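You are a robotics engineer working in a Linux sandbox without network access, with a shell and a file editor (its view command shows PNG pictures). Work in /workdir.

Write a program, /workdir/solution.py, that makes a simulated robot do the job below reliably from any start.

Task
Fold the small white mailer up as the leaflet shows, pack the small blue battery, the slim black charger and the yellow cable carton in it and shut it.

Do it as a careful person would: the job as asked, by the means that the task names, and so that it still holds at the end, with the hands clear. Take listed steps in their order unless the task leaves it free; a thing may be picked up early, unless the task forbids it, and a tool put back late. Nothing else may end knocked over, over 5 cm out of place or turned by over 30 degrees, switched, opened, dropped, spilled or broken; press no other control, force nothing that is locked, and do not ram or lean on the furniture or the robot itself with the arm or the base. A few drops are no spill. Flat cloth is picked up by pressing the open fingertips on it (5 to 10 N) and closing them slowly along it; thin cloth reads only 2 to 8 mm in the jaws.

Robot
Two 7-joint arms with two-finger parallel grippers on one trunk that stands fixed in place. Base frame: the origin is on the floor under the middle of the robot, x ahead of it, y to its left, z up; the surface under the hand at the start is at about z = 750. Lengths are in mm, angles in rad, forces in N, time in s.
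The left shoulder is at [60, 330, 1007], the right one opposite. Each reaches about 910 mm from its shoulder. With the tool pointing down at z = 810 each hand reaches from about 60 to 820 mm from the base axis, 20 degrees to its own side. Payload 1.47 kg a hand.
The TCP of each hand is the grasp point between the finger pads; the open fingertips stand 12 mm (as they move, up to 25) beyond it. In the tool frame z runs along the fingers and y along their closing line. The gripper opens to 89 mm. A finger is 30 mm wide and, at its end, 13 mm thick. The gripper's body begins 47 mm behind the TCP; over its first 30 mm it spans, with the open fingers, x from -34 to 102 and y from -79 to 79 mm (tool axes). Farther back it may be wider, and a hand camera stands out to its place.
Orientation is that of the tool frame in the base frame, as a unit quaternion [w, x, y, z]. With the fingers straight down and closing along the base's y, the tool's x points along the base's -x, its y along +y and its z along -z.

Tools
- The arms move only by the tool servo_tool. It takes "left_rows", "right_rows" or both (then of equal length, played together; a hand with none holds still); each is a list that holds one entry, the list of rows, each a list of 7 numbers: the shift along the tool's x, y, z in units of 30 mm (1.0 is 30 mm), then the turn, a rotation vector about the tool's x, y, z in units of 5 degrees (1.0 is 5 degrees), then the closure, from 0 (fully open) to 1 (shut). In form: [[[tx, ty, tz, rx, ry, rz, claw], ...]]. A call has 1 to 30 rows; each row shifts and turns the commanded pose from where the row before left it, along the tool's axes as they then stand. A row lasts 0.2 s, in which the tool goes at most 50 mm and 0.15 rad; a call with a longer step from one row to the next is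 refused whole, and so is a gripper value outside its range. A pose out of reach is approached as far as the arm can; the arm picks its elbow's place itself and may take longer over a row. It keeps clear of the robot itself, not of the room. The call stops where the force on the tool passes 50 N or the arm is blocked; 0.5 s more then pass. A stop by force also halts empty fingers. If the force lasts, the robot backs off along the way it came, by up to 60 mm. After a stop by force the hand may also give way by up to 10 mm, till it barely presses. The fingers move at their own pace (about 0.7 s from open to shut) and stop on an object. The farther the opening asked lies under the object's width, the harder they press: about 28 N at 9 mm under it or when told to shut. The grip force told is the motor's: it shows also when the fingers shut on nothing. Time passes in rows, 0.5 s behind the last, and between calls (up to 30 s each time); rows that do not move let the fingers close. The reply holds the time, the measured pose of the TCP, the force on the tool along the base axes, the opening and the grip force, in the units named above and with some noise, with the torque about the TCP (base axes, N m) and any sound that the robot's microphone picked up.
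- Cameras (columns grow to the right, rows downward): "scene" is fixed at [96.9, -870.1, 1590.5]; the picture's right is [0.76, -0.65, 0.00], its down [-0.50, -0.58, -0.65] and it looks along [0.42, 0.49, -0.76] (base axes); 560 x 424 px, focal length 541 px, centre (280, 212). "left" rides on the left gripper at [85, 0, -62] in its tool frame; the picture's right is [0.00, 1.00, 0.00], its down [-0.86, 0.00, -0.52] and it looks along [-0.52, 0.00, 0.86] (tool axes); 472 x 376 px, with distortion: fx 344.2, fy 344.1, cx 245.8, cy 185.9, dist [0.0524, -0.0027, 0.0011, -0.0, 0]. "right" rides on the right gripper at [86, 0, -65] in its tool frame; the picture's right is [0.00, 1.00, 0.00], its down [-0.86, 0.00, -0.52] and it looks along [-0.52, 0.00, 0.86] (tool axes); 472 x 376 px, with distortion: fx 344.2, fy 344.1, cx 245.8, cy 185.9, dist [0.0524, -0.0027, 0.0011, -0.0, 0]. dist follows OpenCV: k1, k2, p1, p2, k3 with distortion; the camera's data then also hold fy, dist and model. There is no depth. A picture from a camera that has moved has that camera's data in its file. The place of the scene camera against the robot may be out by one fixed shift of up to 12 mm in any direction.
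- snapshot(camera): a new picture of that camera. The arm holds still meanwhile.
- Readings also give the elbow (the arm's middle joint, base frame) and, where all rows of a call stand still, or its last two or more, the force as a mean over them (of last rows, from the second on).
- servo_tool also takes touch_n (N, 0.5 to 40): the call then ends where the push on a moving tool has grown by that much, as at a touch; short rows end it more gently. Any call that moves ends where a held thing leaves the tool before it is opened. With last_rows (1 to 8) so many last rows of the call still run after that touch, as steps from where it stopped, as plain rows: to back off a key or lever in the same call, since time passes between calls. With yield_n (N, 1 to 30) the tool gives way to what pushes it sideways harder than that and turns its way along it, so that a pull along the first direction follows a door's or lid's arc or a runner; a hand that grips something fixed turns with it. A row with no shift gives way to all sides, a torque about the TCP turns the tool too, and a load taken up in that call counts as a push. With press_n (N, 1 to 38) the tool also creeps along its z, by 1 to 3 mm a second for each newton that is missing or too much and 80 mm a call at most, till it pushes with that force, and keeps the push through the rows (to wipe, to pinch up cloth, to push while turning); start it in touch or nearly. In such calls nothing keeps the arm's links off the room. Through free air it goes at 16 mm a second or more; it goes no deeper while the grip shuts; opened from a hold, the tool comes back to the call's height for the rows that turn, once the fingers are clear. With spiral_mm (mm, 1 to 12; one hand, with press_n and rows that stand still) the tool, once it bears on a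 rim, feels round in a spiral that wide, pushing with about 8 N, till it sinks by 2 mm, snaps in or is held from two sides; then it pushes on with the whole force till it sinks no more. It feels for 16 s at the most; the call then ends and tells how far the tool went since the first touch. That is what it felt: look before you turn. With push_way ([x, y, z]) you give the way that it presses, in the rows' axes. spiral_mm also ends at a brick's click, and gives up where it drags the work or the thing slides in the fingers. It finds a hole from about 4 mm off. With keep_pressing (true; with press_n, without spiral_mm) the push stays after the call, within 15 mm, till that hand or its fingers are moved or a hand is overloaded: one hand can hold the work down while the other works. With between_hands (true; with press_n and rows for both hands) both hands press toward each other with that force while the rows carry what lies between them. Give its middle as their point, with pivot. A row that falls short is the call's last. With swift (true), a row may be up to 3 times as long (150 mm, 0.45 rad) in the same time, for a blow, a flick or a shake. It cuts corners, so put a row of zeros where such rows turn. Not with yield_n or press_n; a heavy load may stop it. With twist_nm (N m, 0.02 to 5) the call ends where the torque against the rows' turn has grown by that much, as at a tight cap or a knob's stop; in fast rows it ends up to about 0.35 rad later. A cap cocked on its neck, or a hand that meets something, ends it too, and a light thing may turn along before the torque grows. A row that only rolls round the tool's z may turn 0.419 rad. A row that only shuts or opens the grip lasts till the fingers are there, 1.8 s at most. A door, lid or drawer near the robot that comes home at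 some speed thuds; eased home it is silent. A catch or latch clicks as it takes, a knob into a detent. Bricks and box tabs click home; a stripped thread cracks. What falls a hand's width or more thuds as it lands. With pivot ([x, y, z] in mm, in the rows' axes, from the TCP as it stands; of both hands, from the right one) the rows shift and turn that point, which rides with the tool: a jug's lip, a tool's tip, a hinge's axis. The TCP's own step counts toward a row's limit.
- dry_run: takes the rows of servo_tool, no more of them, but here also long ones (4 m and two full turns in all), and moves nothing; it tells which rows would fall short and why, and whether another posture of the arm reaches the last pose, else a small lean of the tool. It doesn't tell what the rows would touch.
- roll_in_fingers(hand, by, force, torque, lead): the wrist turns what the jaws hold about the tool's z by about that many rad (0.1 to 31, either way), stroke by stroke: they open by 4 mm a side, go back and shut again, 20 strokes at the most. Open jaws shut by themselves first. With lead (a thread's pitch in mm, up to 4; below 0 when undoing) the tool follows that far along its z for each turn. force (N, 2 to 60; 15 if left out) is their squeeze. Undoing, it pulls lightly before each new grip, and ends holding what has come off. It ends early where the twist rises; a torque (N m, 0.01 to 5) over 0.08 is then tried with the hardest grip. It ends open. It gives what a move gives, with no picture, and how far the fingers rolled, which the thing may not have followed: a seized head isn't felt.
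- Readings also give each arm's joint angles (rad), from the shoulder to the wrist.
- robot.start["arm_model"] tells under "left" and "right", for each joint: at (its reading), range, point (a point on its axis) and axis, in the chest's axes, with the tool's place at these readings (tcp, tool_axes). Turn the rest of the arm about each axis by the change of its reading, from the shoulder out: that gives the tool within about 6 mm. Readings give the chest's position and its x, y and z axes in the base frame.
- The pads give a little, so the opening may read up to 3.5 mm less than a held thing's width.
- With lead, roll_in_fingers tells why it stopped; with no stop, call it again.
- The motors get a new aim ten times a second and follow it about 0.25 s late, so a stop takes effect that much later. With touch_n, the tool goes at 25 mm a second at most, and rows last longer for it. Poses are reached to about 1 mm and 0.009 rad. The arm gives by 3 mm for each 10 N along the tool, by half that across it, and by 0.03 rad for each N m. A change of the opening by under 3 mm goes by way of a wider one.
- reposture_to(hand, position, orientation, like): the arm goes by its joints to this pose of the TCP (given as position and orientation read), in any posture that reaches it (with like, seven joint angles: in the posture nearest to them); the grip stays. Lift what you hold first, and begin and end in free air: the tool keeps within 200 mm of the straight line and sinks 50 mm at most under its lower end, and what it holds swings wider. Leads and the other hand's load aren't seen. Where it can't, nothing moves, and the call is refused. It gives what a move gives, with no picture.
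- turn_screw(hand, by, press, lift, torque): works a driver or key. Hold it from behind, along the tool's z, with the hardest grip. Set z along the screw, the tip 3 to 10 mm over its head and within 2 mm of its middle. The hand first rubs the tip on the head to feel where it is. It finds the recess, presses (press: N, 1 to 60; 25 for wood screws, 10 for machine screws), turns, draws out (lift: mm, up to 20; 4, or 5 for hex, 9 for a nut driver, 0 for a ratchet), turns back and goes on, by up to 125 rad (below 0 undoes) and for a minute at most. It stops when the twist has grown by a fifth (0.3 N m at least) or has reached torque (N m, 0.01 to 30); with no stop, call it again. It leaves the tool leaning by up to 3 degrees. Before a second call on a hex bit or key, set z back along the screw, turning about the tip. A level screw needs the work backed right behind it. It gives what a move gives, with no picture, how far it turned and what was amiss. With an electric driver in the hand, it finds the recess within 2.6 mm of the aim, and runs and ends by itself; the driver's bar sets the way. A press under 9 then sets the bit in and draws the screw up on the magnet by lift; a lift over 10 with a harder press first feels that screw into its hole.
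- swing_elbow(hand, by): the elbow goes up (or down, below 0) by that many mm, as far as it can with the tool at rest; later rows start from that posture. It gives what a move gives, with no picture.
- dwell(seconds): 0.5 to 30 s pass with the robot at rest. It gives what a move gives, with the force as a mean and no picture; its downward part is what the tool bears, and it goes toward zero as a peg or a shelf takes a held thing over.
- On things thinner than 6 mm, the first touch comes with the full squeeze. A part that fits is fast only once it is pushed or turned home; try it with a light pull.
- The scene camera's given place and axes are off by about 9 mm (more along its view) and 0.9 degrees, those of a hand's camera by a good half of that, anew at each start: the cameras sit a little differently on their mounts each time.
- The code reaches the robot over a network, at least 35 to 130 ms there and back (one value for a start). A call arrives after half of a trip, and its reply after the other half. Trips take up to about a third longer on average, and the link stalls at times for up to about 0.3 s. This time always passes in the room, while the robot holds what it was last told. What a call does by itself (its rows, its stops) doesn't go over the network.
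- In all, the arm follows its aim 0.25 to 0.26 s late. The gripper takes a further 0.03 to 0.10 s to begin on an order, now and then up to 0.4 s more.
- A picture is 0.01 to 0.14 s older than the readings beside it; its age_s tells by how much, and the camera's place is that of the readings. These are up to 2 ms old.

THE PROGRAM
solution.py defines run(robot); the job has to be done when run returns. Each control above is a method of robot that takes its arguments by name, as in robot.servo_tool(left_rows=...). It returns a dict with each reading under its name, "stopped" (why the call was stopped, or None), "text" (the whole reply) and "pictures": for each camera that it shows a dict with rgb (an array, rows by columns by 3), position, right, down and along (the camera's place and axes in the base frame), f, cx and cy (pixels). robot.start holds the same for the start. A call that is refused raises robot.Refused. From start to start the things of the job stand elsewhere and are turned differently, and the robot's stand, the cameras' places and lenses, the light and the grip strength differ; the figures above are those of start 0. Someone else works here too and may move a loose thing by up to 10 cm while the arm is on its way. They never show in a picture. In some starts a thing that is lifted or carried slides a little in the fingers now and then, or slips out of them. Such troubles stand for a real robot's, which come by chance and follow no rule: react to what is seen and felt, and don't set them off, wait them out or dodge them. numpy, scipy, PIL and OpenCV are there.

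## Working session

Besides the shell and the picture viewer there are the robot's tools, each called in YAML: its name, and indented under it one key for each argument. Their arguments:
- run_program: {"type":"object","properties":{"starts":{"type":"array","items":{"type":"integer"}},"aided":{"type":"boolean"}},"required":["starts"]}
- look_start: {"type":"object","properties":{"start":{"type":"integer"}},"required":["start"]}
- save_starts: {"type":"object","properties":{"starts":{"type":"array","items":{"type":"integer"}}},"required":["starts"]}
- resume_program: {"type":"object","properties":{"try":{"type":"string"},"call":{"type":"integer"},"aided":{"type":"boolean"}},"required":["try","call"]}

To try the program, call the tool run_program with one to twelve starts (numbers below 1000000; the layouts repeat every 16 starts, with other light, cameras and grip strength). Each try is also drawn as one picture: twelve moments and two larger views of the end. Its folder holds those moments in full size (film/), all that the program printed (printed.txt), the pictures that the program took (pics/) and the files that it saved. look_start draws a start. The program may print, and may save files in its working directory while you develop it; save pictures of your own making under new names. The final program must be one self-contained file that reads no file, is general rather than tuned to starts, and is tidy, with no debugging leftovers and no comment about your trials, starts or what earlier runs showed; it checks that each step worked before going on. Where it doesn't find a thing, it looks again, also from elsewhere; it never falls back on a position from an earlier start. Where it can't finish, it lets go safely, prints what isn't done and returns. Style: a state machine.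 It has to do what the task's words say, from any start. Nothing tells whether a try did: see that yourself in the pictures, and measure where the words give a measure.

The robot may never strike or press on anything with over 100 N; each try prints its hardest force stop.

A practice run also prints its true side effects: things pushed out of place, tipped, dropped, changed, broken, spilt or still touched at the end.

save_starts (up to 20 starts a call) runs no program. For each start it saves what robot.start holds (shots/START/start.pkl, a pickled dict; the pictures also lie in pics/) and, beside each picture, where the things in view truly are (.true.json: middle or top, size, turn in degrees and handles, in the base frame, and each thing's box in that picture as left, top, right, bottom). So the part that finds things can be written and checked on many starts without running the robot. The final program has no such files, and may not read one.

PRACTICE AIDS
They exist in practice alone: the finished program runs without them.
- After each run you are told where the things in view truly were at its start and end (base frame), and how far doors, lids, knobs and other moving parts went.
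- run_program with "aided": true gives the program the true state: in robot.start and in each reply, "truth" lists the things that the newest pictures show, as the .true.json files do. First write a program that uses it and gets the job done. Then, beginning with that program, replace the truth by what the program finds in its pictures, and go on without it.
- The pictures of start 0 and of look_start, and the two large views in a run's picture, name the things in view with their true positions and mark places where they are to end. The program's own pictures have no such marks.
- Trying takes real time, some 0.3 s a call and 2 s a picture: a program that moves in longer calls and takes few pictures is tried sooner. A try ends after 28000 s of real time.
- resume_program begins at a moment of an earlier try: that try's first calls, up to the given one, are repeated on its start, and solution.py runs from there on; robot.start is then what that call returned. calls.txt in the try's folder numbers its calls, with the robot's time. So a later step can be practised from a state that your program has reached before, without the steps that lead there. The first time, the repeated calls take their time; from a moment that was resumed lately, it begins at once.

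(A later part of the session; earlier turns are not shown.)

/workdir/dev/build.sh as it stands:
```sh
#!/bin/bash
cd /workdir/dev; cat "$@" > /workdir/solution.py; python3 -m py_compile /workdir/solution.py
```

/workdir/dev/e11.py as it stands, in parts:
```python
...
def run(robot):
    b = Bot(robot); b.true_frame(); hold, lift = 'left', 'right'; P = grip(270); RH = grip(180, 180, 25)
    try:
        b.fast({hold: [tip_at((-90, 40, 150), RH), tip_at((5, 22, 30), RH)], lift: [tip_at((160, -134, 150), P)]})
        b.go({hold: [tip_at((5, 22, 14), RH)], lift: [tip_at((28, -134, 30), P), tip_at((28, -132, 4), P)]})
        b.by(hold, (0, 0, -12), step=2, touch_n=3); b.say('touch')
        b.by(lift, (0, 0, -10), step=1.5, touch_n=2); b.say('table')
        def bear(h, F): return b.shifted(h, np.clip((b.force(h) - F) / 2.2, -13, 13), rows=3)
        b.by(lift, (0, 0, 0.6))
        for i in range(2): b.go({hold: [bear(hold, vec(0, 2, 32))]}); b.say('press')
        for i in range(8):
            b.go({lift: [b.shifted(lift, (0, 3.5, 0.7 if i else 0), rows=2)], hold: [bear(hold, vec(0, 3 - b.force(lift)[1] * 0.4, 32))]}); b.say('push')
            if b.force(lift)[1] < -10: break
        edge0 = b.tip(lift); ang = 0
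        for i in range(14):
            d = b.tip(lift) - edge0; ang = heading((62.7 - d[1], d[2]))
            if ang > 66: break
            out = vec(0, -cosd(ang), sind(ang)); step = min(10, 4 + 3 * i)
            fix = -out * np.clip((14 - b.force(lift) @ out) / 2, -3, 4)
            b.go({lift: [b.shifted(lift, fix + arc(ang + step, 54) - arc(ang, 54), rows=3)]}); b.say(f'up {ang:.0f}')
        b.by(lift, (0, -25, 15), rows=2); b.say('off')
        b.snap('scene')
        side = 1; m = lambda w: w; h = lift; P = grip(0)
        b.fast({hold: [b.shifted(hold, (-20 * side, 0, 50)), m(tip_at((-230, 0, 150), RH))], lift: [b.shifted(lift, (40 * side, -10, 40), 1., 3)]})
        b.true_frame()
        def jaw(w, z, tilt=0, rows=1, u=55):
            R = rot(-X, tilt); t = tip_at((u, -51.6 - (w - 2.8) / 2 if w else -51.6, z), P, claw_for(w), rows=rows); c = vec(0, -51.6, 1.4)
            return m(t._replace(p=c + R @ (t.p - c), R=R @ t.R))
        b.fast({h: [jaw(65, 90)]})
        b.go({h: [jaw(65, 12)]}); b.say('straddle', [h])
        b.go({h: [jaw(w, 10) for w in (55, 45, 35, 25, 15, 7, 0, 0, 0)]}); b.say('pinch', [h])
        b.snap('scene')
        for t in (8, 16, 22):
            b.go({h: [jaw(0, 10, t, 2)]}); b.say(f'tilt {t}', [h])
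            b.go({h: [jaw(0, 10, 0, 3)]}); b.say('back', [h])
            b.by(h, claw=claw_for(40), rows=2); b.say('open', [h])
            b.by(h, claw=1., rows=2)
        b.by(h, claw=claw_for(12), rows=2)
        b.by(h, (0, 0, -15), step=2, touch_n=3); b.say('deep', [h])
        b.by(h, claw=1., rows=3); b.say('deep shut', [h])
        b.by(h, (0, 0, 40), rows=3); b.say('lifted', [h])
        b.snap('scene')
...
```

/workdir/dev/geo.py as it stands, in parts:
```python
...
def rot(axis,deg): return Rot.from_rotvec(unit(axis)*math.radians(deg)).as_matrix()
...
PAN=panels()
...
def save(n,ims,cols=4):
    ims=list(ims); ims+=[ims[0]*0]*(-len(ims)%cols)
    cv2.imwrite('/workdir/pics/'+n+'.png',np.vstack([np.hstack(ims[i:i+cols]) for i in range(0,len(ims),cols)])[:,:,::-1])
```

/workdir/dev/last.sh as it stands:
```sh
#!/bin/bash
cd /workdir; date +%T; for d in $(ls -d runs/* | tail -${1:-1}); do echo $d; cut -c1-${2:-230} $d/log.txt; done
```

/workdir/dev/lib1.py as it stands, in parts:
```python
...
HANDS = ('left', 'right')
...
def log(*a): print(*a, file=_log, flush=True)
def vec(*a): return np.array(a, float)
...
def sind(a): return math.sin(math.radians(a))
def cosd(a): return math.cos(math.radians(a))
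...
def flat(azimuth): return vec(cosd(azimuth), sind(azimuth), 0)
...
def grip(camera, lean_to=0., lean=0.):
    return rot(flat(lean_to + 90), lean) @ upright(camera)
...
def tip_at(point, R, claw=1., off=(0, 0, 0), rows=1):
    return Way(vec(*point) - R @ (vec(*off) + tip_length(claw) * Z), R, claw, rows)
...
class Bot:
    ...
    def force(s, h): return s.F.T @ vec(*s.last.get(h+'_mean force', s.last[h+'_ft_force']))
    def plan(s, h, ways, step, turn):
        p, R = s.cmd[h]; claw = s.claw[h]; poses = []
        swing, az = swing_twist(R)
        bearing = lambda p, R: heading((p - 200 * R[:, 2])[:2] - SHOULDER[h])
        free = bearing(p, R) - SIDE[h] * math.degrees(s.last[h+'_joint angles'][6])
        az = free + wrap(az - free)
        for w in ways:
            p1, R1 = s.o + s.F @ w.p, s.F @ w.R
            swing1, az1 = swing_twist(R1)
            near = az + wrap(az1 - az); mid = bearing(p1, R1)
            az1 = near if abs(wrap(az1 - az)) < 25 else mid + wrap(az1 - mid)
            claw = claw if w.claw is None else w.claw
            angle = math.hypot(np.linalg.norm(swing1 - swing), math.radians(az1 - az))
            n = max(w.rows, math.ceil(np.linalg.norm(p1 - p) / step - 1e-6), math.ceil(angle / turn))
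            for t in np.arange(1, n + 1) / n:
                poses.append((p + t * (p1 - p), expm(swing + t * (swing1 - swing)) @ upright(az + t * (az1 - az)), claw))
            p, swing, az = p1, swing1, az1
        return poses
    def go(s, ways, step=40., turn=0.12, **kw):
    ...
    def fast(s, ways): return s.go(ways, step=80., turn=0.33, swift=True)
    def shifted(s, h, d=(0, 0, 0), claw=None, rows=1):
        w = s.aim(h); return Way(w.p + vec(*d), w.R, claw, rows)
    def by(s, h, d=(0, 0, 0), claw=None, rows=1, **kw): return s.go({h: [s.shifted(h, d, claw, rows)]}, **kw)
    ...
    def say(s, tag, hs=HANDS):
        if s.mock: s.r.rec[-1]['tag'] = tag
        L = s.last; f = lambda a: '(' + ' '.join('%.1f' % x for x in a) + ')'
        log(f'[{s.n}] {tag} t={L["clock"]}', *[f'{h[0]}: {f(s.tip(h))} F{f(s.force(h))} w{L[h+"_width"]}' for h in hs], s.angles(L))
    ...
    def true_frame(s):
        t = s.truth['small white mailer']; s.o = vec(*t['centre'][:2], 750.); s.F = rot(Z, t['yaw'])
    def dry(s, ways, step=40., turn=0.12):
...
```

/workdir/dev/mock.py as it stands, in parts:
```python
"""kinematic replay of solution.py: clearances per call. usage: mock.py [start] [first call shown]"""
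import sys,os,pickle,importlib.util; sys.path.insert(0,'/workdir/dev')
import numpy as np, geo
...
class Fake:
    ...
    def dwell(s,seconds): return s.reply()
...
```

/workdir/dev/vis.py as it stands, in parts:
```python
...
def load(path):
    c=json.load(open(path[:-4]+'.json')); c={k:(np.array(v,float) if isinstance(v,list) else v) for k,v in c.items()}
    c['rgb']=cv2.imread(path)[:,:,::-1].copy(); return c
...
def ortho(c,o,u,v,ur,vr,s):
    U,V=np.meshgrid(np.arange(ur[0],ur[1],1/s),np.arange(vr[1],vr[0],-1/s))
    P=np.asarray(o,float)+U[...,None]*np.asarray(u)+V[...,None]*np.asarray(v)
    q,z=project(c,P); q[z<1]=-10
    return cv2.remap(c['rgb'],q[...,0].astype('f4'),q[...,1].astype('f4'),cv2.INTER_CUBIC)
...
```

```bash
cd /workdir; dev/last.sh
```

```text
09:08:08
runs/023_start8
[3] touch t=7.5 l: (3.4 22.3 9.3) F(0.4 1.1 0.2) w0.0 r: (26.7 -134.7 3.8) F(0.3 0.6 -0.6) w0.0  M=[0. 0. 1.] y-89 t0
[4] table t=9.1 l: (3.3 22.2 9.3) F(-0.6 -0.3 0.0) w0.0 r: (26.9 -135.0 0.0) F(-0.1 -0.5 0.6) w0.0  M=[0. 0. 1.] y-89 t0
[6] press t=11.1 l: (3.4 22.3 8.6) F(-3.6 -7.5 21.2) w0.0 r: (27.4 -134.8 1.2) F(-0.4 -0.4 -0.2) w0.0  M=[0. 0. 1.] y-89 t0
[7] press t=12.2 l: (3.4 22.3 8.6) F(-3.0 -3.5 28.1) w0.0 r: (27.4 -134.8 1.2) F(-0.1 -0.2 0.0) w0.0  M=[0. 0. 1.] y-89 t0
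[8] push t=13.4 l: (3.4 22.3 8.6) F(-1.0 -1.0 28.0) w0.0 r: (26.6 -131.3 0.2) F(-0.1 0.2 0.8) w0.0  M=[0. 0. 1.] y-89 t0
[9] push t=14.6 l: (3.5 22.2 8.7) F(-1.9 1.1 31.3) w0.0 r: (26.4 -129.7 0.6) F(1.1 -3.4 1.6) w0.0  M=[0. 0. 1.] y-89 t0
[10] push t=15.8 l: (3.4 22.3 8.8) F(2.7 4.8 28.4) w0.0 r: (26.3 -129.7 0.6) F(1.6 -8.4 1.4) w0.0  M=[0. 0. 1.] y-89 t0
[11] push t=17.0 l: (3.5 22.2 8.7) F(-0.0 4.6 31.7) w0.0 r: (26.4 -129.7 0.7) F(2.4 -12.9 1.0) w0.0  M=[0. 0. 1.] y-89 t0
[12] up 0 t=18.2 l: (3.5 22.3 8.8) F(-0.8 5.3 32.5) w0.0 r: (26.5 -129.6 3.6) F(-0.2 -12.6 0.8) w0.0 fw=3 M=[0. 0. 1.] y-89 t0
[13] up 3 t=19.4 l: (3.5 22.4 8.8) F(-0.4 4.8 31.2) w0.0 r: (26.8 -128.7 10.2) F(-0.0 -13.9 -0.4) w0.0 fw=9 M=[0. 0. 1.] y-89 t0
[14] up 9 t=20.6 l: (3.5 22.6 8.8) F(1.1 5.3 31.6) w0.0 r: (27.1 -126.4 18.7) F(1.3 -14.2 0.8) w0.0 fw=17 M=[0. 0. 1.] y-89 t0
[15] up 17 t=21.8 l: (3.5 22.7 8.7) F(-0.2 5.9 30.6) w0.0 r: (27.3 -122.7 28.3) F(1.6 -14.8 2.9) w0.0 fw=26 M=[0. 0. 1.] y-89 t0
[16] up 26 t=23.0 l: (3.5 22.7 8.7) F(0.2 6.1 31.6) w0.0 r: (27.0 -116.3 38.4) F(2.7 -13.8 6.0) w0.0 fw=37 M=[0. 0. 1.] y-89 t0
[17] up 37 t=24.2 l: (3.5 22.8 8.7) F(-0.3 5.9 31.0) w0.0 r: (27.1 -108.4 47.5) F(4.0 -11.7 7.8) w0.0 fw=48 M=[0. 0. 1.] y-89 t0
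[18] up 48 t=25.4 l: (3.5 22.8 8.7) F(-0.4 5.5 31.8) w0.0 r: (27.3 -98.9 54.7) F(4.3 -10.1 9.5) w0.0 fw=59 M=[0. 0. 1.] y-89 t0
   ODD 19 ['right hand out of reach, : row 3 (row 3: the arm would meet the other arm; short by 3.0 mm and 0.0 rad)'] [[0.6, 0.4, -0.1, 2.2, 1.0, 0.5, 1.2], [1.6, 0.3, -0.8, 2.2, 0.3, 0.8, -2.6]]
ABORT stopped
```

```bash
cd /workdir
python3 - <<'EOF'
s=open('dev/e10.py').read()
a=s.index("        b.fast({hold: [tip_at((-90"); c=s.index("        b.by(lift, (0, -25, 15)")
s=s[:a]+s[c:]
s=s.replace("b.by(lift, (0, -25, 15), rows=2)","b.by(lift, (0, -25, 25), rows=2)").replace("jaw(65, 12)","jaw(65, 8)").replace("jaw(w, 10)","jaw(w, 7)").replace("jaw(0, 10,","jaw(0, 7,")
open('dev/e11.py','w').write(s)
EOF
dev/build.sh lib1.py e11.py
```

```text
(no output)
```

resume_program:
  try: "023_start8"
  call: 18
  aided: true

```text
start 8: the program ran to its end; ended at 42 s after 12 calls; force stops 0; side effects: spares mailer front is still touched; picture: runs/024_start8/film.png
truly, at the start (base frame, mm): small white mailer middle [484.0, 35.0, 751.0], turned -89.0 degrees; small blue battery middle [651.0, 280.0, 759.0], turned -34.0 degrees; small white mailer inside top [488.0, 35.0, 753.0], turned -89.0 degrees; slim black charger middle [575.0, -246.0, 758.0], turned 107.0 degrees; yellow cable carton middle [587.0, -321.0, 758.0], turned -111.0 degrees; small white mailer left front ear middle [401.0, 141.0, 751.0], turned to -0.0 degrees (shut 90.0, open 0.0); small white mailer left outer wall middle [482.0, 155.0, 751.0], turned to -0.0 degrees (shut 90.0, open 0.0); small white mailer left wall top middle [482.0, 190.0, 751.0], turned to -0.0 degrees (shut 90.0, open 0.0); small white mailer left inner wall middle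 [481.0, 224.0, 751.0], turned to 0.0 degrees (shut 90.0, open 0.0); small white mailer front wall middle [401.0, 34.0, 751.0], turned to 0.0 degrees (shut 90.0, open 0.0); small white mailer left back ear middle [564.0, 143.0, 751.0], turned to 0.0 degrees (shut 90.0, open 0.0); small white mailer right inner wall middle [486.0, -154.0, 751.0], turned to 0.0 degrees (shut 90.0, open 0.0); small white mailer right wall top middle [485.0, -120.0, 751.0], turned to -0.0 degrees (shut 90.0, open 0.0); small white mailer back wall middle [567.0, 36.0, 751.0], turned to -0.0 degrees (shut 90.0, open 0.0); small white mailer right front ear middle [403.0, -74.0, 751.0], turned to -0.0 degrees (shut 90.0, open 0.0); small white mailer right outer wall middle [485.0, -85.0, 751.0], turned to -0.0 degrees (shut 90.0, open 0.0)
truly, at the end (base frame, mm): small white mailer middle [538.0, 40.0, 763.0], turned -88.0 degrees; small blue battery middle [651.0, 280.0, 759.0], turned -34.0 degrees; small white mailer inside top [541.0, 40.0, 765.0], turned -88.0 degrees; slim black charger middle [575.0, -246.0, 758.0], turned 107.0 degrees; yellow cable carton middle [587.0, -321.0, 758.0], turned -111.0 degrees; small white mailer right front ear middle [461.0, -70.0, 752.0], turned to 0.0 degrees (shut 90.0, open 0.0); small white mailer front wall middle [456.0, 37.0, 752.0], turned to 13.1 degrees (shut 90.0, open 0.0); small white mailer right outer wall middle [541.0, -80.0, 763.0], turned to 0.4 degrees (shut 90.0, open 0.0); small white mailer right wall top middle [542.0, -115.0, 763.0], turned to 0.0 degrees (shut 90.0, open 0.0); small white mailer left inner wall middle [532.0, 228.0, 763.0], turned to 0.0 degrees (shut 90.0, open 0.0); small white mailer left front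 ear middle [454.0, 145.0, 752.0], turned to 0.0 degrees (shut 90.0, open 0.0); small white mailer right inner wall middle [543.0, -149.0, 763.0], turned to 0.0 degrees (shut 90.0, open 0.0); small white mailer left wall top middle [533.0, 194.0, 763.0], turned to 0.0 degrees (shut 90.0, open 0.0); small white mailer left outer wall middle [534.0, 160.0, 763.0], turned to 0.1 degrees (shut 90.0, open 0.0); small white mailer right back ear middle [621.0, -65.0, 779.0], turned to 0.2 degrees (shut 90.0, open 0.0); small white mailer back wall middle [619.0, 42.0, 779.0], turned to -1.2 degrees (shut 90.0, open 0.0)
truly, parts that move: small white mailer left front ear turns from 90 (shut) to 0 (open) degrees: -0 at the start, -0 to -0 on the way, 0 at the end; small white mailer left outer wall turns from 90 (shut) to 0 (open) degrees: -0 at the start, -0 to 0.2 on the way, 0.1 at the end; small white mailer left wall top turns from 90 (shut) to 0 (open) degrees: -0 at the start, -0 to -0 on the way, 0 at the end; small white mailer left inner wall turns from 90 (shut) to 0 (open) degrees: 0 at the start, 0 to 0 on the way, 0 at the end; small white mailer front wall turns from 90 (shut) to 0 (open) degrees: 0 at the start, 0 to 59 on the way, 13.1 at the end; small white mailer left back ear turns from 90 (shut) to 0 (open) degrees: 0 at the start, 0 to 0 on the way, 0 at the end; small white mailer right inner wall turns from 90 (shut) to 0 (open) degrees: 0 at the start, 0 to 0 on the way, 0 at the end; small white mailer right wall top turns from 90 (shut) to 0 (open) degrees: -0 at the start, -0 to -0 on the way, 0 at the end
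```

```bash
cd /workdir; dev/last.sh
```

```text
09:11:46
runs/024_start8
[1] off t=26.2 l: (3.8 21.9 8.9) F(-0.1 5.8 30.0) w0.0 r: (27.9 -119.6 78.0) F(0.0 0.4 -0.5) w0.0 fw=26 M=[0. 0. 1.] y-89 t0
[5] straddle t=32.6 r: (55.9 -81.3 7.6) F(0.4 0.1 0.5) w65.1 fw=26 M=[0. 0. 1.] y-89 t0
[6] pinch t=35.0 r: (50.2 -51.0 15.7) F(1.8 -8.4 21.5) w31.2 fw=38 M=[-4. 34.  2.] y-89 t0
[8] tilt 8 t=36.0 r: (50.1 -48.1 20.2) F(3.0 -10.5 30.5) w31.2 fw=46 M=[-4. 35.  2.] y-89 t0
[9] back t=37.2 r: (50.3 -50.0 15.6) F(-0.5 -6.1 18.5) w31.2 fw=38 M=[-4. 35.  2.] y-89 t0
[10] open t=39.5 r: (49.5 -47.9 21.2) F(0.2 -0.1 1.7) w39.9 fw=26 M=[-4. 41.  2.] y-89 t0
   ODD 12 ['stopped in row 3 (right hand): the held thing left the tool; the commanded pose is now the measured one'] 
ABORT stopped
```

```bash
cd /workdir; cat > dev/e11.py <<'EOF'
def run(robot):
    b = Bot(robot); b.true_frame(); hold, lift = 'left', 'right'; P = grip(270, 270, 20); RH = grip(90, 100, 25)
    def bear(h, F): return b.shifted(h, np.clip((b.force(h) - F) / 2.2, -13, 13), rows=3)
    def at(a, rows=1):
        E = vec(10, -51.6, 1.4) + 62.7 * vec(0, -cosd(a), sind(a)) - 1.4 * vec(0, sind(a), cosd(a))
        k = min(a, 70); down = -vec(0, -cosd(max(a, 70)), sind(max(a, 70)))
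        return tip_at(E + down * min(18, E[2] - 13), P, off=(-15, 0, 0), rows=rows)
    try:
        b.by(lift, (0, -40, 25), rows=2); b.say('off')
        b.fast({hold: [b.shifted(hold, (0, 0, 40)), tip_at((0, 40, 40), RH)], lift: [tip_at((10, -150, 60), P)]})
        b.go({hold: [tip_at((0, 35, 13), RH)], lift: [tip_at((10, -130, 14), P, off=(-15, 0, 0))]})
        b.by(hold, (0, 0, -12), step=2, touch_n=3); b.say('touch')
        for i in range(2): b.go({hold: [bear(hold, vec(0, 2, 30))]}); b.say('press')
        lo = 26
        for top, wait in ((60, 0), (60, 8), (75, 0), (90, 0), (90, 8), (105, 0), (120, 0), (135, 0), (150, 0)):
            b.go({lift: [at(a) for a in np.linspace(lo, top, 8)] + [at(top, 3)]}); b.say(f'top {top}', [lift])
            if wait: b.last = robot.dwell(seconds=wait); b.say('waited', [lift])
            lo = max(26, top - 65)
            b.go({lift: [at((top + lo) / 2, 2), at((top + lo) / 2, 3)]}); b.say('half', [lift])
            w = at(lo); b.go({lift: [w._replace(rows=2), w._replace(p=w.p + vec(0, -12, 0), rows=3)]}); b.say('rest', [lift])
        b.last = robot.dwell(seconds=15); b.say('later', [lift])
    except RuntimeError as e: log('ABORT', e)
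EOF
dev/build.sh lib1.py e11.py
```

```text
(no output)
```

resume_program:
  try: "023_start8"
  call: 18
  aided: true

```text
start 8: the program ran to its end; ended at 119 s after 36 calls; force stops 0; side effects: spares mailer is still touched; picture: runs/025_start8/film.png
truly, at the start (base frame, mm): small white mailer middle [484.0, 35.0, 751.0], turned -89.0 degrees; small blue battery middle [651.0, 280.0, 759.0], turned -34.0 degrees; small white mailer inside top [488.0, 35.0, 753.0], turned -89.0 degrees; slim black charger middle [575.0, -246.0, 758.0], turned 107.0 degrees; yellow cable carton middle [587.0, -321.0, 758.0], turned -111.0 degrees; small white mailer left front ear middle [401.0, 141.0, 751.0], turned to -0.0 degrees (shut 90.0, open 0.0); small white mailer left outer wall middle [482.0, 155.0, 751.0], turned to -0.0 degrees (shut 90.0, open 0.0); small white mailer left wall top middle [482.0, 190.0, 751.0], turned to -0.0 degrees (shut 90.0, open 0.0); small white mailer left inner wall middle [481.0, 224.0, 751.0], turned to 0.0 degrees (shut 90.0, open 0.0); small white mailer front wall middle [401.0, 34.0, 751.0], turned to 0.0 degrees (shut 90.0, open 0.0); small white mailer left back ear middle [564.0, 143.0, 751.0], turned to 0.0 degrees (shut 90.0, open 0.0); small white mailer right inner wall middle [486.0, -154.0, 751.0], turned to 0.0 degrees (shut 90.0, open 0.0); small white mailer right wall top middle [485.0, -120.0, 751.0], turned to -0.0 degrees (shut 90.0, open 0.0); small white mailer back wall middle [567.0, 36.0, 751.0], turned to -0.0 degrees (shut 90.0, open 0.0); small white mailer right front ear middle [403.0, -74.0, 751.0], turned to -0.0 degrees (shut 90.0, open 0.0); small white mailer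 right outer wall middle [485.0, -85.0, 751.0], turned to -0.0 degrees (shut 90.0, open 0.0)
truly, at the end (base frame, mm): small white mailer middle [481.0, 36.0, 751.0], turned -89.0 degrees; small blue battery middle [651.0, 280.0, 759.0], turned -34.0 degrees; small white mailer inside top [485.0, 36.0, 753.0], turned -89.0 degrees; slim black charger middle [575.0, -246.0, 758.0], turned 107.0 degrees; yellow cable carton middle [587.0, -321.0, 758.0], turned -111.0 degrees; small white mailer front wall middle [423.0, 34.0, 782.0], turned to 77.6 degrees (shut 90.0, open 0.0); small white mailer back wall middle [564.0, 37.0, 752.0], turned to 0.3 degrees (shut 90.0, open 0.0); small white mailer right front ear middle [422.0, -73.0, 780.0], turned to -8.9 degrees (shut 90.0, open 0.0); small white mailer left back ear middle [561.0, 145.0, 752.0], turned to 0.1 degrees (shut 90.0, open 0.0); small white mailer right back ear middle [565.0, -71.0, 752.0], turned to 0.1 degrees (shut 90.0, open 0.0); small white mailer lid middle [646.0, 39.0, 752.0], turned to -0.0 degrees (shut 90.0, open 0.0); small white mailer left front ear middle [418.0, 142.0, 780.0], turned to -8.9 degrees (shut 90.0, open 0.0); small white mailer left outer wall middle [479.0, 156.0, 752.0], turned to 0.2 degrees (shut 90.0, open 0.0); small white mailer right outer wall middle [483.0, -84.0, 752.0], turned to 0.2 degrees (shut 90.0, open 0.0); small white mailer left lid wing middle [644.0, 139.0, 752.0], turned to -0.0 degrees (shut 90.0, open 0.0); small white mailer right lid wing middle [647.0, -62.0, 752.0], turned to 0.0 degrees (shut 90.0, open 0.0)
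truly, parts that move: small white mailer left front ear turns from 90 (shut) to 0 (open) degrees: -0 at the start, -25.9 to -0 on the way, -8.9 at the end; small white mailer left outer wall turns from 90 (shut) to 0 (open) degrees: -0 at the start, -0 to 0.7 on the way, 0.2 at the end; small white mailer left wall top turns from 90 (shut) to 0 (open) degrees: -0 at the start, -0 to -0 on the way, -0 at the end; small white mailer left inner wall turns from 90 (shut) to 0 (open) degrees: 0 at the start, 0 to 0 on the way, 0 at the end; small white mailer front wall turns from 90 (shut) to 0 (open) degrees: 0 at the start, 0 to 146.4 on the way, 77.6 at the end; small white mailer left back ear turns from 90 (shut) to 0 (open) degrees: 0 at the start, 0 to 0.1 on the way, 0.1 at the end; small white mailer right inner wall turns from 90 (shut) to 0 (open) degrees: 0 at the start, 0 to 0 on the way, 0 at the end; small white mailer right wall top turns from 90 (shut) to 0 (open) degrees: -0 at the start, -0 to -0 on the way, -0 at the end
```

```bash
cd /workdir; dev/last.sh
```

```text
09:17:07
runs/025_start8
[1] off t=26.2 l: (3.8 21.9 8.9) F(-0.1 5.7 30.1) w0.0 r: (28.7 -134.1 78.8) F(0.0 0.4 -0.5) w0.0 fw=26 M=[0. 0. 1.] y-89 t0
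[4] touch t=30.3 l: (-0.7 30.4 9.5) F(0.9 1.1 2.2) w0.0 r: (11.6 -143.0 8.0) F(0.2 0.4 -0.2) w0.0 fw=26 M=[-0. -4.  1.] y-89 t0
[5] press t=31.4 l: (-1.0 30.3 8.6) F(-4.9 -8.9 23.8) w0.0 r: (11.6 -143.3 8.1) F(0.7 0.7 -0.1) w0.0 fw=26 M=[-1. -4.  1.] y-89 t0
[6] press t=32.6 l: (-1.0 30.2 8.5) F(-1.2 1.0 22.7) w0.0 r: (11.6 -143.2 8.1) F(0.0 0.0 0.1) w0.0 fw=26 M=[-1. -4.  1.] y-89 t0
[7] top 60 t=35.4 r: (9.8 -93.8 32.5) F(-0.5 -4.2 0.3) w0.0 fw=58 bw=2 M=[-1. -4.  4.] y-89 t2
[8] half t=37.0 r: (12.8 -106.8 21.3) F(-0.7 -1.9 -0.7) w0.0 fw=42 bw=3 M=[-1. -4.  4.] y-89 t3
[9] rest t=38.6 r: (10.8 -129.3 8.4) F(-0.8 -0.1 -0.6) w0.0 fw=29 M=[-1. -4.  1.] y-89 t0
[10] top 60 t=41.4 r: (11.6 -91.5 32.3) F(-0.2 -3.6 0.4) w0.0 fw=57 bw=4 M=[-1. -4.  5.] y-89 t4
[10] waited t=50.0 r: (11.6 -91.3 32.3) F(-0.2 -3.4 0.3) w0.0 fw=58 bw=4 M=[-0. -4.  5.] y-89 t4
[11] half t=51.5 r: (12.3 -104.3 21.0) F(-0.1 -1.2 -0.8) w0.0 fw=44 bw=3 M=[-0. -4.  4.] y-89 t3
[12] rest t=53.1 r: (11.4 -129.5 10.4) F(0.3 0.3 0.0) w0.0 fw=31 M=[-0. -4.  1.] y-89 t0
[13] top 75 t=55.9 r: (8.8 -81.9 37.6) F(-0.6 -5.2 0.3) w0.0 fw=66 bw=5 row=1 M=[-0. -4.  6.] y-89 t5
[14] half t=57.5 r: (10.0 -100.8 28.0) F(0.1 -0.9 -0.1) w0.0 fw=47 bw=4 low=1 row=1 M=[-0. -4.  5.] y-89 t4
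[15] rest t=59.1 r: (10.4 -129.3 8.7) F(0.8 0.3 0.3) w0.0 fw=34 low=1 row=1 M=[-0. -4.  1.] y-89 t0
[16] top 90 t=61.9 r: (9.8 -69.3 39.8) F(-0.3 -4.2 0.8) w0.0 fw=89 bw=3 row=1 M=[-0. -4.  4.] y-89 t3
[17] half t=63.5 r: (10.4 -93.8 30.8) F(0.1 -0.6 -0.3) w0.0 fw=59 bw=2 row=1 M=[-0. -4.  3.] y-89 t1
[18] rest t=65.0 r: (9.0 -130.3 9.4) F(0.1 -0.4 -0.8) w0.0 fw=44 row=1 M=[-0. -4.  1.] y-89 t0
[19] top 90 t=67.8 r: (8.7 -69.3 41.0) F(-0.4 -3.9 0.2) w0.0 fw=90 bw=3 row=1 M=[-0. -4.  4.] y-89 t3
[19] waited t=76.4 r: (8.8 -69.1 41.0) F(-0.6 -3.7 0.2) w0.0 fw=90 bw=3 row=1 M=[-0. -4.  4.] y-89 t3
[20] half t=78.0 r: (8.7 -95.4 31.6) F(0.2 -0.9 -0.2) w0.0 fw=60 row=1 M=[-0. -4.  2.] y-89 t0
[21] rest t=79.6 r: (10.4 -129.8 9.1) F(0.1 -0.2 0.5) w0.0 fw=52 row=1 M=[-0. -4.  1.] y-89 t0
[22] top 105 t=82.4 r: (10.3 -57.2 38.1) F(0.1 -3.3 0.2) w0.0 fw=108 bw=2 row=1 M=[-0. -4.  3.] y-89 t2
[23] half t=84.0 r: (10.2 -80.0 36.6) F(0.2 -1.8 0.2) w0.0 fw=77 row=1 M=[-0. -4.  2.] y-89 t0
[24] rest t=85.5 r: (10.5 -119.7 17.6) F(-0.4 0.9 -0.4) w0.0 fw=56 row=1 M=[-0. -4.  1.] y-89 t0
[25] top 120 t=88.3 r: (9.6 -46.2 35.6) F(0.1 -3.6 0.3) w0.0 fw=123 bw=2 row=1 M=[-0. -4.  3.] y-89 t2
[26] half t=89.9 r: (10.6 -71.0 40.4) F(-0.3 -1.7 0.0) w0.0 fw=90 row=1 M=[-0. -4.  2.] y-89 t0
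[27] rest t=91.5 r: (10.6 -108.6 30.7) F(-0.9 -0.3 -0.5) w0.0 fw=63 row=1 M=[-0. -4.  1.] y-89 t0
[28] top 135 t=94.3 r: (8.5 -38.1 27.9) F(0.3 -6.8 2.2) w0.0 fw=137 rfe=-4 lfe=-4 M=[-0. -4.  2.] y-89 t0
[29] half t=95.9 r: (7.7 -56.9 38.7) F(0.7 -1.7 0.6) w0.0 fw=109 rfe=-1 lfe=-1 M=[-0. -4.  2.] y-89 t0
[30] rest t=97.5 r: (8.4 -93.7 37.9) F(0.1 0.1 -0.6) w0.0 fw=71 rfe=-1 lfe=-1 M=[-0. -4.  1.] y-89 t0
[31] top 150 t=100.2 r: (9.5 -32.4 22.1) F(3.9 -14.2 11.4) w0.0 fw=146 rfe=-26 lfe=-26 M=[-1. -4.  1.] y-89 t0
[32] half t=101.8 r: (10.4 -46.0 36.4) F(0.6 -1.5 0.8) w0.0 fw=122 rfe=-9 lfe=-9 M=[-1. -4.  1.] y-89 t0
[33] rest t=103.4 r: (10.0 -83.5 40.8) F(-1.0 0.0 0.5) w0.0 fw=78 rfe=-9 lfe=-9 M=[-1. -4.  1.] y-89 t0
[33] later t=119.0 r: (10.2 -83.4 40.6) F(0.0 -0.0 -0.0) w0.0 fw=78 rfe=-9 lfe=-9 M=[-1. -4.  1.] y-89 t0
```

```bash
cd /workdir
cat > dev/e11.py <<'EOF'
def run(robot):
    b = Bot(robot); b.true_frame(); hold, lift = 'left', 'right'; P = grip(270, 270, 20); RH = grip(90, 100, 25)
    def at(a, rows=1):
        E = vec(10, -51.6, 1.4) + 62.7 * vec(0, -cosd(a), sind(a)) - 1.4 * vec(0, sind(a), cosd(a))
        k = min(a, 70); down = -vec(0, -cosd(max(a, 70)), sind(max(a, 70)))
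        return tip_at(E + down * min(18, E[2] - 13), P, off=(-15, 0, 0), rows=rows)
    try:
        for top, wait in ((138, 3), (138, 5), (138, 12)):
            b.go({lift: [at(a) for a in np.linspace(75, top, 5)] + [at(top, 2)]}); b.say(f'top {top}', [lift])
            b.last = robot.dwell(seconds=wait); b.say('waited', [lift])
            b.go({lift: [at(105, 2), at(70, 2), at(65, 2)]}); b.say('rest', [lift])
        b.last = robot.dwell(seconds=5); b.say('later', [lift])
        b.fast({lift: [tip_at((150, -120, 150), grip(0))], hold: [b.shifted(hold, (0, 0, 80)), tip_at((-150, 60, 150), grip(180))]})
        out = []
        for RL, RR in ((grip(180), grip(0)), (grip(270), grip(270)), (grip(180, 180, 15), grip(0, 0, 15)), (grip(180, 180, 25), grip(270)), (grip(90, 90, 25), grip(270)), (grip(180, 180, 40), grip(0)), (grip(270, 180, 20), grip(0, 0, 20))):
            for d, dz in ((0, 0), (60, 0), (90, 0), (300, 0), (0, 80), (0, -80)):
                e = flat(d); pts = [260] + list(range(200, -9, -8))
                W = {hold: [tip_at(-e * k / 2 + vec(0, 0, 100), RL) for k in pts], lift: [tip_at(e * k / 2 + vec(0, 0, 100 + dz), RR) for k in pts]}
                try:
                    r, plan = b.dry(W, step=999, turn=9); out.append((plan, r['text'])); log(d, dz, r['text'][:170].replace('\n', ' '))
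                except robot.Refused as e: log('refused', e)
        pickle.dump((out, [b.last[h + '_joint angles'] for h in HANDS]), open('dry.pkl', 'wb'))
    except RuntimeError as e: log('ABORT', e)
EOF
dev/build.sh lib1.py e11.py
```

```text
(no output)
```

resume_program:
  try: "025_start8"
  call: 53
  aided: true

```text
start 8: the program ran to its end; ended at 150 s after 53 calls; force stops 0; side effects: none; picture: runs/026_start8/film.png
truly, at the start (base frame, mm): small white mailer middle [484.0, 35.0, 751.0], turned -89.0 degrees; small blue battery middle [651.0, 280.0, 759.0], turned -34.0 degrees; small white mailer inside top [488.0, 35.0, 753.0], turned -89.0 degrees; slim black charger middle [575.0, -246.0, 758.0], turned 107.0 degrees; yellow cable carton middle [587.0, -321.0, 758.0], turned -111.0 degrees; small white mailer left front ear middle [401.0, 141.0, 751.0], turned to -0.0 degrees (shut 90.0, open 0.0); small white mailer left outer wall middle [482.0, 155.0, 751.0], turned to -0.0 degrees (shut 90.0, open 0.0); small white mailer left wall top middle [482.0, 190.0, 751.0], turned to -0.0 degrees (shut 90.0, open 0.0); small white mailer left inner wall middle [481.0, 224.0, 751.0], turned to 0.0 degrees (shut 90.0, open 0.0); small white mailer front wall middle [401.0, 34.0, 751.0], turned to 0.0 degrees (shut 90.0, open 0.0); small white mailer left back ear middle [564.0, 143.0, 751.0], turned to 0.0 degrees (shut 90.0, open 0.0); small white mailer right inner wall middle [486.0, -154.0, 751.0], turned to 0.0 degrees (shut 90.0, open 0.0); small white mailer right wall top middle [485.0, -120.0, 751.0], turned to -0.0 degrees (shut 90.0, open 0.0); small white mailer back wall middle [567.0, 36.0, 751.0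], turned to -0.0 degrees (shut 90.0, open 0.0); small white mailer right front ear middle [403.0, -74.0, 751.0], turned to -0.0 degrees (shut 90.0, open 0.0); small white mailer right outer wall middle [485.0, -85.0, 751.0], turned to -0.0 degrees (shut 90.0, open 0.0)
truly, at the end (base frame, mm): small white mailer middle [479.0, 36.0, 752.0], turned -89.0 degrees; small blue battery middle [651.0, 280.0, 759.0], turned -34.0 degrees; small white mailer inside top [483.0, 36.0, 753.0], turned -89.0 degrees; slim black charger middle [575.0, -246.0, 758.0], turned 107.0 degrees; yellow cable carton middle [587.0, -321.0, 758.0], turned -111.0 degrees; small white mailer right front ear middle [421.0, -72.0, 780.0], turned to -9.0 degrees (shut 90.0, open 0.0); small white mailer left back ear middle [559.0, 145.0, 752.0], turned to 0.0 degrees (shut 90.0, open 0.0); small white mailer left wall top middle [476.0, 191.0, 752.0], turned to -0.0 degrees (shut 90.0, open 0.0); small white mailer left outer wall middle [477.0, 156.0, 752.0], turned to 0.1 degrees (shut 90.0, open 0.0); small white mailer left inner wall middle [476.0, 225.0, 752.0], turned to -0.0 degrees (shut 90.0, open 0.0); small white mailer left front ear middle [416.0, 142.0, 780.0], turned to -9.0 degrees (shut 90.0, open 0.0); small white mailer left lid wing middle [642.0, 140.0, 752.0], turned to -0.0 degrees (shut 90.0, open 0.0); small white mailer right wall top middle [483.0, -119.0, 752.0], turned to -0.0 degrees (shut 90.0, open 0.0); small white mailer right outer wall middle [482.0, -84.0, 752.0], turned to 0.1 degrees (shut 90.0, open 0.0); small white mailer right inner wall middle [483.0, -153.0, 752.0], turned to -0.0 degrees (shut 90.0, open 0.0); small white mailer front wall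 middle [422.0, 35.0, 782.0], turned to 78.4 degrees (shut 90.0, open 0.0)
truly, parts that move: small white mailer left front ear turns from 90 (shut) to 0 (open) degrees: -0 at the start, -25 to -0 on the way, -9 at the end; small white mailer left outer wall turns from 90 (shut) to 0 (open) degrees: -0 at the start, -0 to 0.6 on the way, 0.1 at the end; small white mailer left wall top turns from 90 (shut) to 0 (open) degrees: -0 at the start, -0 to -0 on the way, -0 at the end; small white mailer left inner wall turns from 90 (shut) to 0 (open) degrees: 0 at the start, 0 to 0 on the way, -0 at the end; small white mailer front wall turns from 90 (shut) to 0 (open) degrees: 0 at the start, 0 to 146.2 on the way, 78.4 at the end; small white mailer left back ear turns from 90 (shut) to 0 (open) degrees: 0 at the start, 0 to 0.1 on the way, 0 at the end; small white mailer right inner wall turns from 90 (shut) to 0 (open) degrees: 0 at the start, 0 to 0 on the way, -0 at the end; small white mailer right wall top turns from 90 (shut) to 0 (open) degrees: -0 at the start, -0 to -0 on the way, -0 at the end
```

```bash
cd /workdir; tail -5 runs/025_start8/calls.txt; dev/last.sh
```

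```text
50 97.5 s servo_tool
51 100.2 s servo_tool
52 101.8 s servo_tool
53 103.4 s servo_tool
54 119.0 s dwell
09:29:07
runs/026_start8
[1] top 138 t=105.1 r: (9.8 -32.9 27.7) F(0.1 -2.8 1.0) w0.0 fw=138 rfe=-9 lfe=-9 M=[0. 0. 2.] y-89 t0
[1] waited t=108.7 r: (9.8 -32.9 27.7) F(0.5 -3.7 1.4) w0.0 fw=138 rfe=-9 lfe=-9 M=[0. 0. 2.] y-89 t0
[2] rest t=110.5 r: (9.5 -87.6 36.1) F(-0.1 -0.2 0.1) w0.0 fw=78 rfe=-9 lfe=-9 M=[0. 0. 1.] y-89 t0
[3] top 138 t=112.5 r: (9.8 -33.6 27.4) F(0.3 -3.3 1.7) w0.0 fw=138 rfe=-9 lfe=-9 M=[0. 0. 1.] y-89 t0
[3] waited t=118.0 r: (9.8 -33.6 27.4) F(0.5 -3.2 1.7) w0.0 fw=138 rfe=-9 lfe=-9 M=[0. 0. 1.] y-89 t0
[4] rest t=119.8 r: (11.7 -86.8 35.1) F(0.3 -0.1 0.2) w0.0 fw=78 rfe=-9 lfe=-9 M=[0. 0. 1.] y-89 t0
[5] top 138 t=121.8 r: (10.0 -34.4 27.6) F(0.4 -1.8 1.4) w0.0 fw=137 rfe=-9 lfe=-9 M=[0. 0. 1.] y-89 t0
[5] waited t=134.4 r: (10.0 -34.4 27.6) F(-0.5 -1.8 1.4) w0.0 fw=137 rfe=-9 lfe=-9 M=[ 1. -0.  1.] y-89 t0
[6] rest t=136.1 r: (9.1 -86.9 34.8) F(-0.6 1.2 0.4) w0.0 fw=78 rfe=-9 lfe=-9 M=[ 1. -0.  1.] y-89 t0
[6] later t=141.7 r: (8.8 -86.5 34.9) F(0.0 0.1 -0.0) w0.0 fw=78 rfe=-9 lfe=-9 M=[ 1. -0.  1.] y-89 t0
0 0 every row is in reach
60 0 every row is in reach
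90 0 left hand would fall short: row 2 (row 2: the arm would meet the other arm; short by 29.0 mm and 0.0 rad; another posture of the arm reaches the last pose)
300 0 every row is in reach
0 80 every row is in reach
0 -80 left hand would fall short: row 14 (row 14: the arm would meet the other arm; short by 4.0 mm and 0.0 rad; another posture of the arm reaches the last pose)
0 0 right hand would fall short: row 24, 25, 26, 27, 28 (row 24: joint 7 at its end (1 is at the shoulder); short by 4.0 mm and 0.0 rad; another posture of the arm reaches th
60 0 left hand would fall short: row 2 (row 2: the arm would meet the other arm; short by 22.0 mm and 0.0 rad; another posture of the arm reaches the last pose) right hand wou
90 0 left hand would fall short: row 1 (row 1: the arm would meet the other arm; short by 37.0 mm and 0.244 rad; another posture of the arm reaches the last pose) right hand w
300 0 left hand would fall short: row 2, 3 (row 2: the arm would meet the other arm; short by 29.0 mm and 0.0 rad; another posture of the arm reaches the last pose) right hand 
0 80 right hand would fall short: row 24, 25, 26, 27, 28 (row 24: joint 7 at its end (1 is at the shoulder); short by 5.0 mm and 0.0 rad; another posture of the arm reaches th
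0 -80 right hand would fall short: row 24, 25, 26, 27, 28 (row 24: joint 7 at its end (1 is at the shoulder); short by 3.0 mm and 0.017 rad; another posture of the arm reaches 
0 0 every row is in reach
60 0 every row is in reach
90 0 every row is in reach
300 0 every row is in reach
0 80 every row is in reach
0 -80 every row is in reach
0 0 right hand would fall short: row 24, 25, 26, 27, 28 (row 24: joint 7 at its end (1 is at the shoulder); short by 4.0 mm and 0.0 rad; another posture of the arm reaches th
60 0 right hand would fall short: row 19, 20, 21, 22, 23, 24, 25, 26, 27, 28 (row 19: joint 7 at its end (1 is at the shoulder); short by 3.0 mm and 0.017 rad; another posture
90 0 right hand would fall short: row 1, 2, 3, 4, 5, 6, 7, 8, 9, 10, 11, 12, 13, 14, 15, 16, 17, 18, 19, 20, 21, 22, 23, 24, 25, 26, 27, 28 (row 1: joint 7 at its end (1 is at
300 0 right hand would fall short: row 20, 21, 23, 24, 25, 26, 27, 28 (row 20: joint 7 at its end (1 is at the shoulder); short by 3.0 mm and 0.0 rad; another posture of the ar
0 80 right hand would fall short: row 24, 25, 26, 27, 28 (row 24: joint 7 at its end (1 is at the shoulder); short by 5.0 mm and 0.017 rad; another posture of the arm reaches 
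0 -80 right hand would fall short: row 24, 25, 26, 27, 28 (row 24: joint 7 at its end (1 is at the shoulder); short by 3.0 mm and 0.017 rad; another posture of the arm reaches 
0 0 right hand would fall short: row 24, 25, 26, 27, 28 (row 24: joint 7 at its end (1 is at the shoulder); short by 4.0 mm and 0.0 rad; another posture of the arm reaches th
60 0 left hand would fall short: row 2 (row 2: the arm would meet the other arm; short by 12.0 mm and 0.0 rad; another posture of the arm reaches the last pose) right hand wou
90 0 left hand would fall short: row 1 (row 1: the arm would meet the other arm; short by 60.0 mm and 0.401 rad; another posture of the arm reaches the last pose) right hand w
300 0 left hand would fall short: row 25 (row 25: the arm would meet the other arm; short by 4.0 mm and 0.0 rad; another posture of the arm reaches the last pose) right hand wo
0 80 right hand would fall short: row 24, 25, 26, 27, 28 (row 24: joint 7 at its end (1 is at the shoulder); short by 5.0 mm and 0.017 rad; another posture of the arm reaches 
0 -80 right hand would fall short: row 26, 27, 28 (row 26: joint 7 at its end (1 is at the shoulder); short by 5.0 mm and 0.017 rad; another posture of the arm reaches the last
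0 0 every row is in reach
60 0 every row is in reach
90 0 every row is in reach
300 0 every row is in reach
0 80 every row is in reach
0 -80 every row is in reach
0 0 every row is in reach
60 0 every row is in reach
90 0 every row is in reach
300 0 every row is in reach
0 80 every row is in reach
0 -80 every row is in reach
```

```bash
cd /workdir
cat > /tmp/lay.py <<'EOF'
import sys; sys.path.insert(0,'/workdir/dev')
from geo import *; import vis, json, glob
ims=[]
for n in range(16):
    c=vis.load(f'/workdir/shots/{n}/pics/000_scene.png'); T={}
    for f in glob.glob(f'/workdir/shots/{n}/pics/*.true.json'):
        for t in json.load(open(f))['things']: T[t['name']]=t
    s=0.36; im=vis.ortho(c,(0,0,750),(0,-1,0),(1,0,0),(-560,520),(100,900),s).copy()
    px=lambda P:np.round(np.c_[(560-P[:,1])*s,(900-P[:,0])*s]).astype('i4')
    m=T['small white mailer']; F=rot(Z,m['yaw'])[:2,:2]
    for k,v in PAN.items(): cv2.polylines(im,[px(np.array(v[3])@F.T+m['centre'][:2])],True,(255,0,255) if k!='fw' else (0,255,0),1)
    o=[n,m['centre'][:2],m['yaw']]
    for k in ('small blue battery','slim black charger','yellow cable carton'):
        if k in T:
            t=T[k]; P=np.array([(1,1),(1,-1),(-1,-1),(-1,1)])*np.array(t['size'][:2])/2@rot(Z,t['yaw'])[:2,:2].T+t['centre'][:2]
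            cv2.polylines(im,[px(P)],True,(0,255,255),1); o.append(t['centre'][:2])
    print(*o); cv2.putText(im,str(n),(5,20),0,.7,(255,255,0),2); ims.append(im)
save('a',ims,4)
EOF
python3 /tmp/lay.py
```

```text
0 [433.0, -15.0] -122.0 [664.0, 162.0] [604.0, -228.0] [686.0, -320.0]
1 [592.0, -20.0] 159.0 [719.0, 205.0] [636.0, -304.0] [799.0, -206.0]
2 [385.0, 43.0] -105.0 [581.0, 199.0] [581.0, -183.0] [589.0, -277.0]
3 [473.0, -58.0] -69.0 [569.0, 198.0] [677.0, -167.0] [684.0, -325.0]
4 [515.0, 186.0] 159.0 [636.0, 347.0] [627.0, -95.0] [627.0, -180.0]
5 [436.0, 34.0] -84.0 [587.0, 328.0] [631.0, -311.0] [707.0, -158.0]
6 [571.0, 96.0] -50.0 [681.0, 348.0] [795.0, -64.0] [789.0, -208.0]
7 [342.0, 128.0] -119.0 [525.0, 342.0] [621.0, -92.0] [520.0, -169.0]
8 [484.0, 35.0] -89.0 [651.0, 280.0] [575.0, -246.0] [587.0, -321.0]
9 [613.0, 115.0] 3.0 [635.0, 436.0] [742.0, -61.0] [733.0, -169.0]
10 [409.0, 86.0] -121.0 [665.0, 170.0] [704.0, -88.0] [539.0, -253.0]
11 [580.0, -80.0] -83.0 [708.0, 208.0] [728.0, -272.0] [795.0, -387.0]
12 [432.0, 64.0] -77.0 [669.0, 242.0] [610.0, -81.0] [590.0, -194.0]
13 [457.0, -38.0] 162.0 [528.0, 152.0] [645.0, -216.0] [636.0, -339.0]
14 [480.0, -29.0] -63.0 [563.0, 220.0] [561.0, -391.0] [655.0, -299.0]
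15 [478.0, 22.0] -81.0 [532.0, 260.0] [591.0, -328.0] [651.0, -177.0]
```

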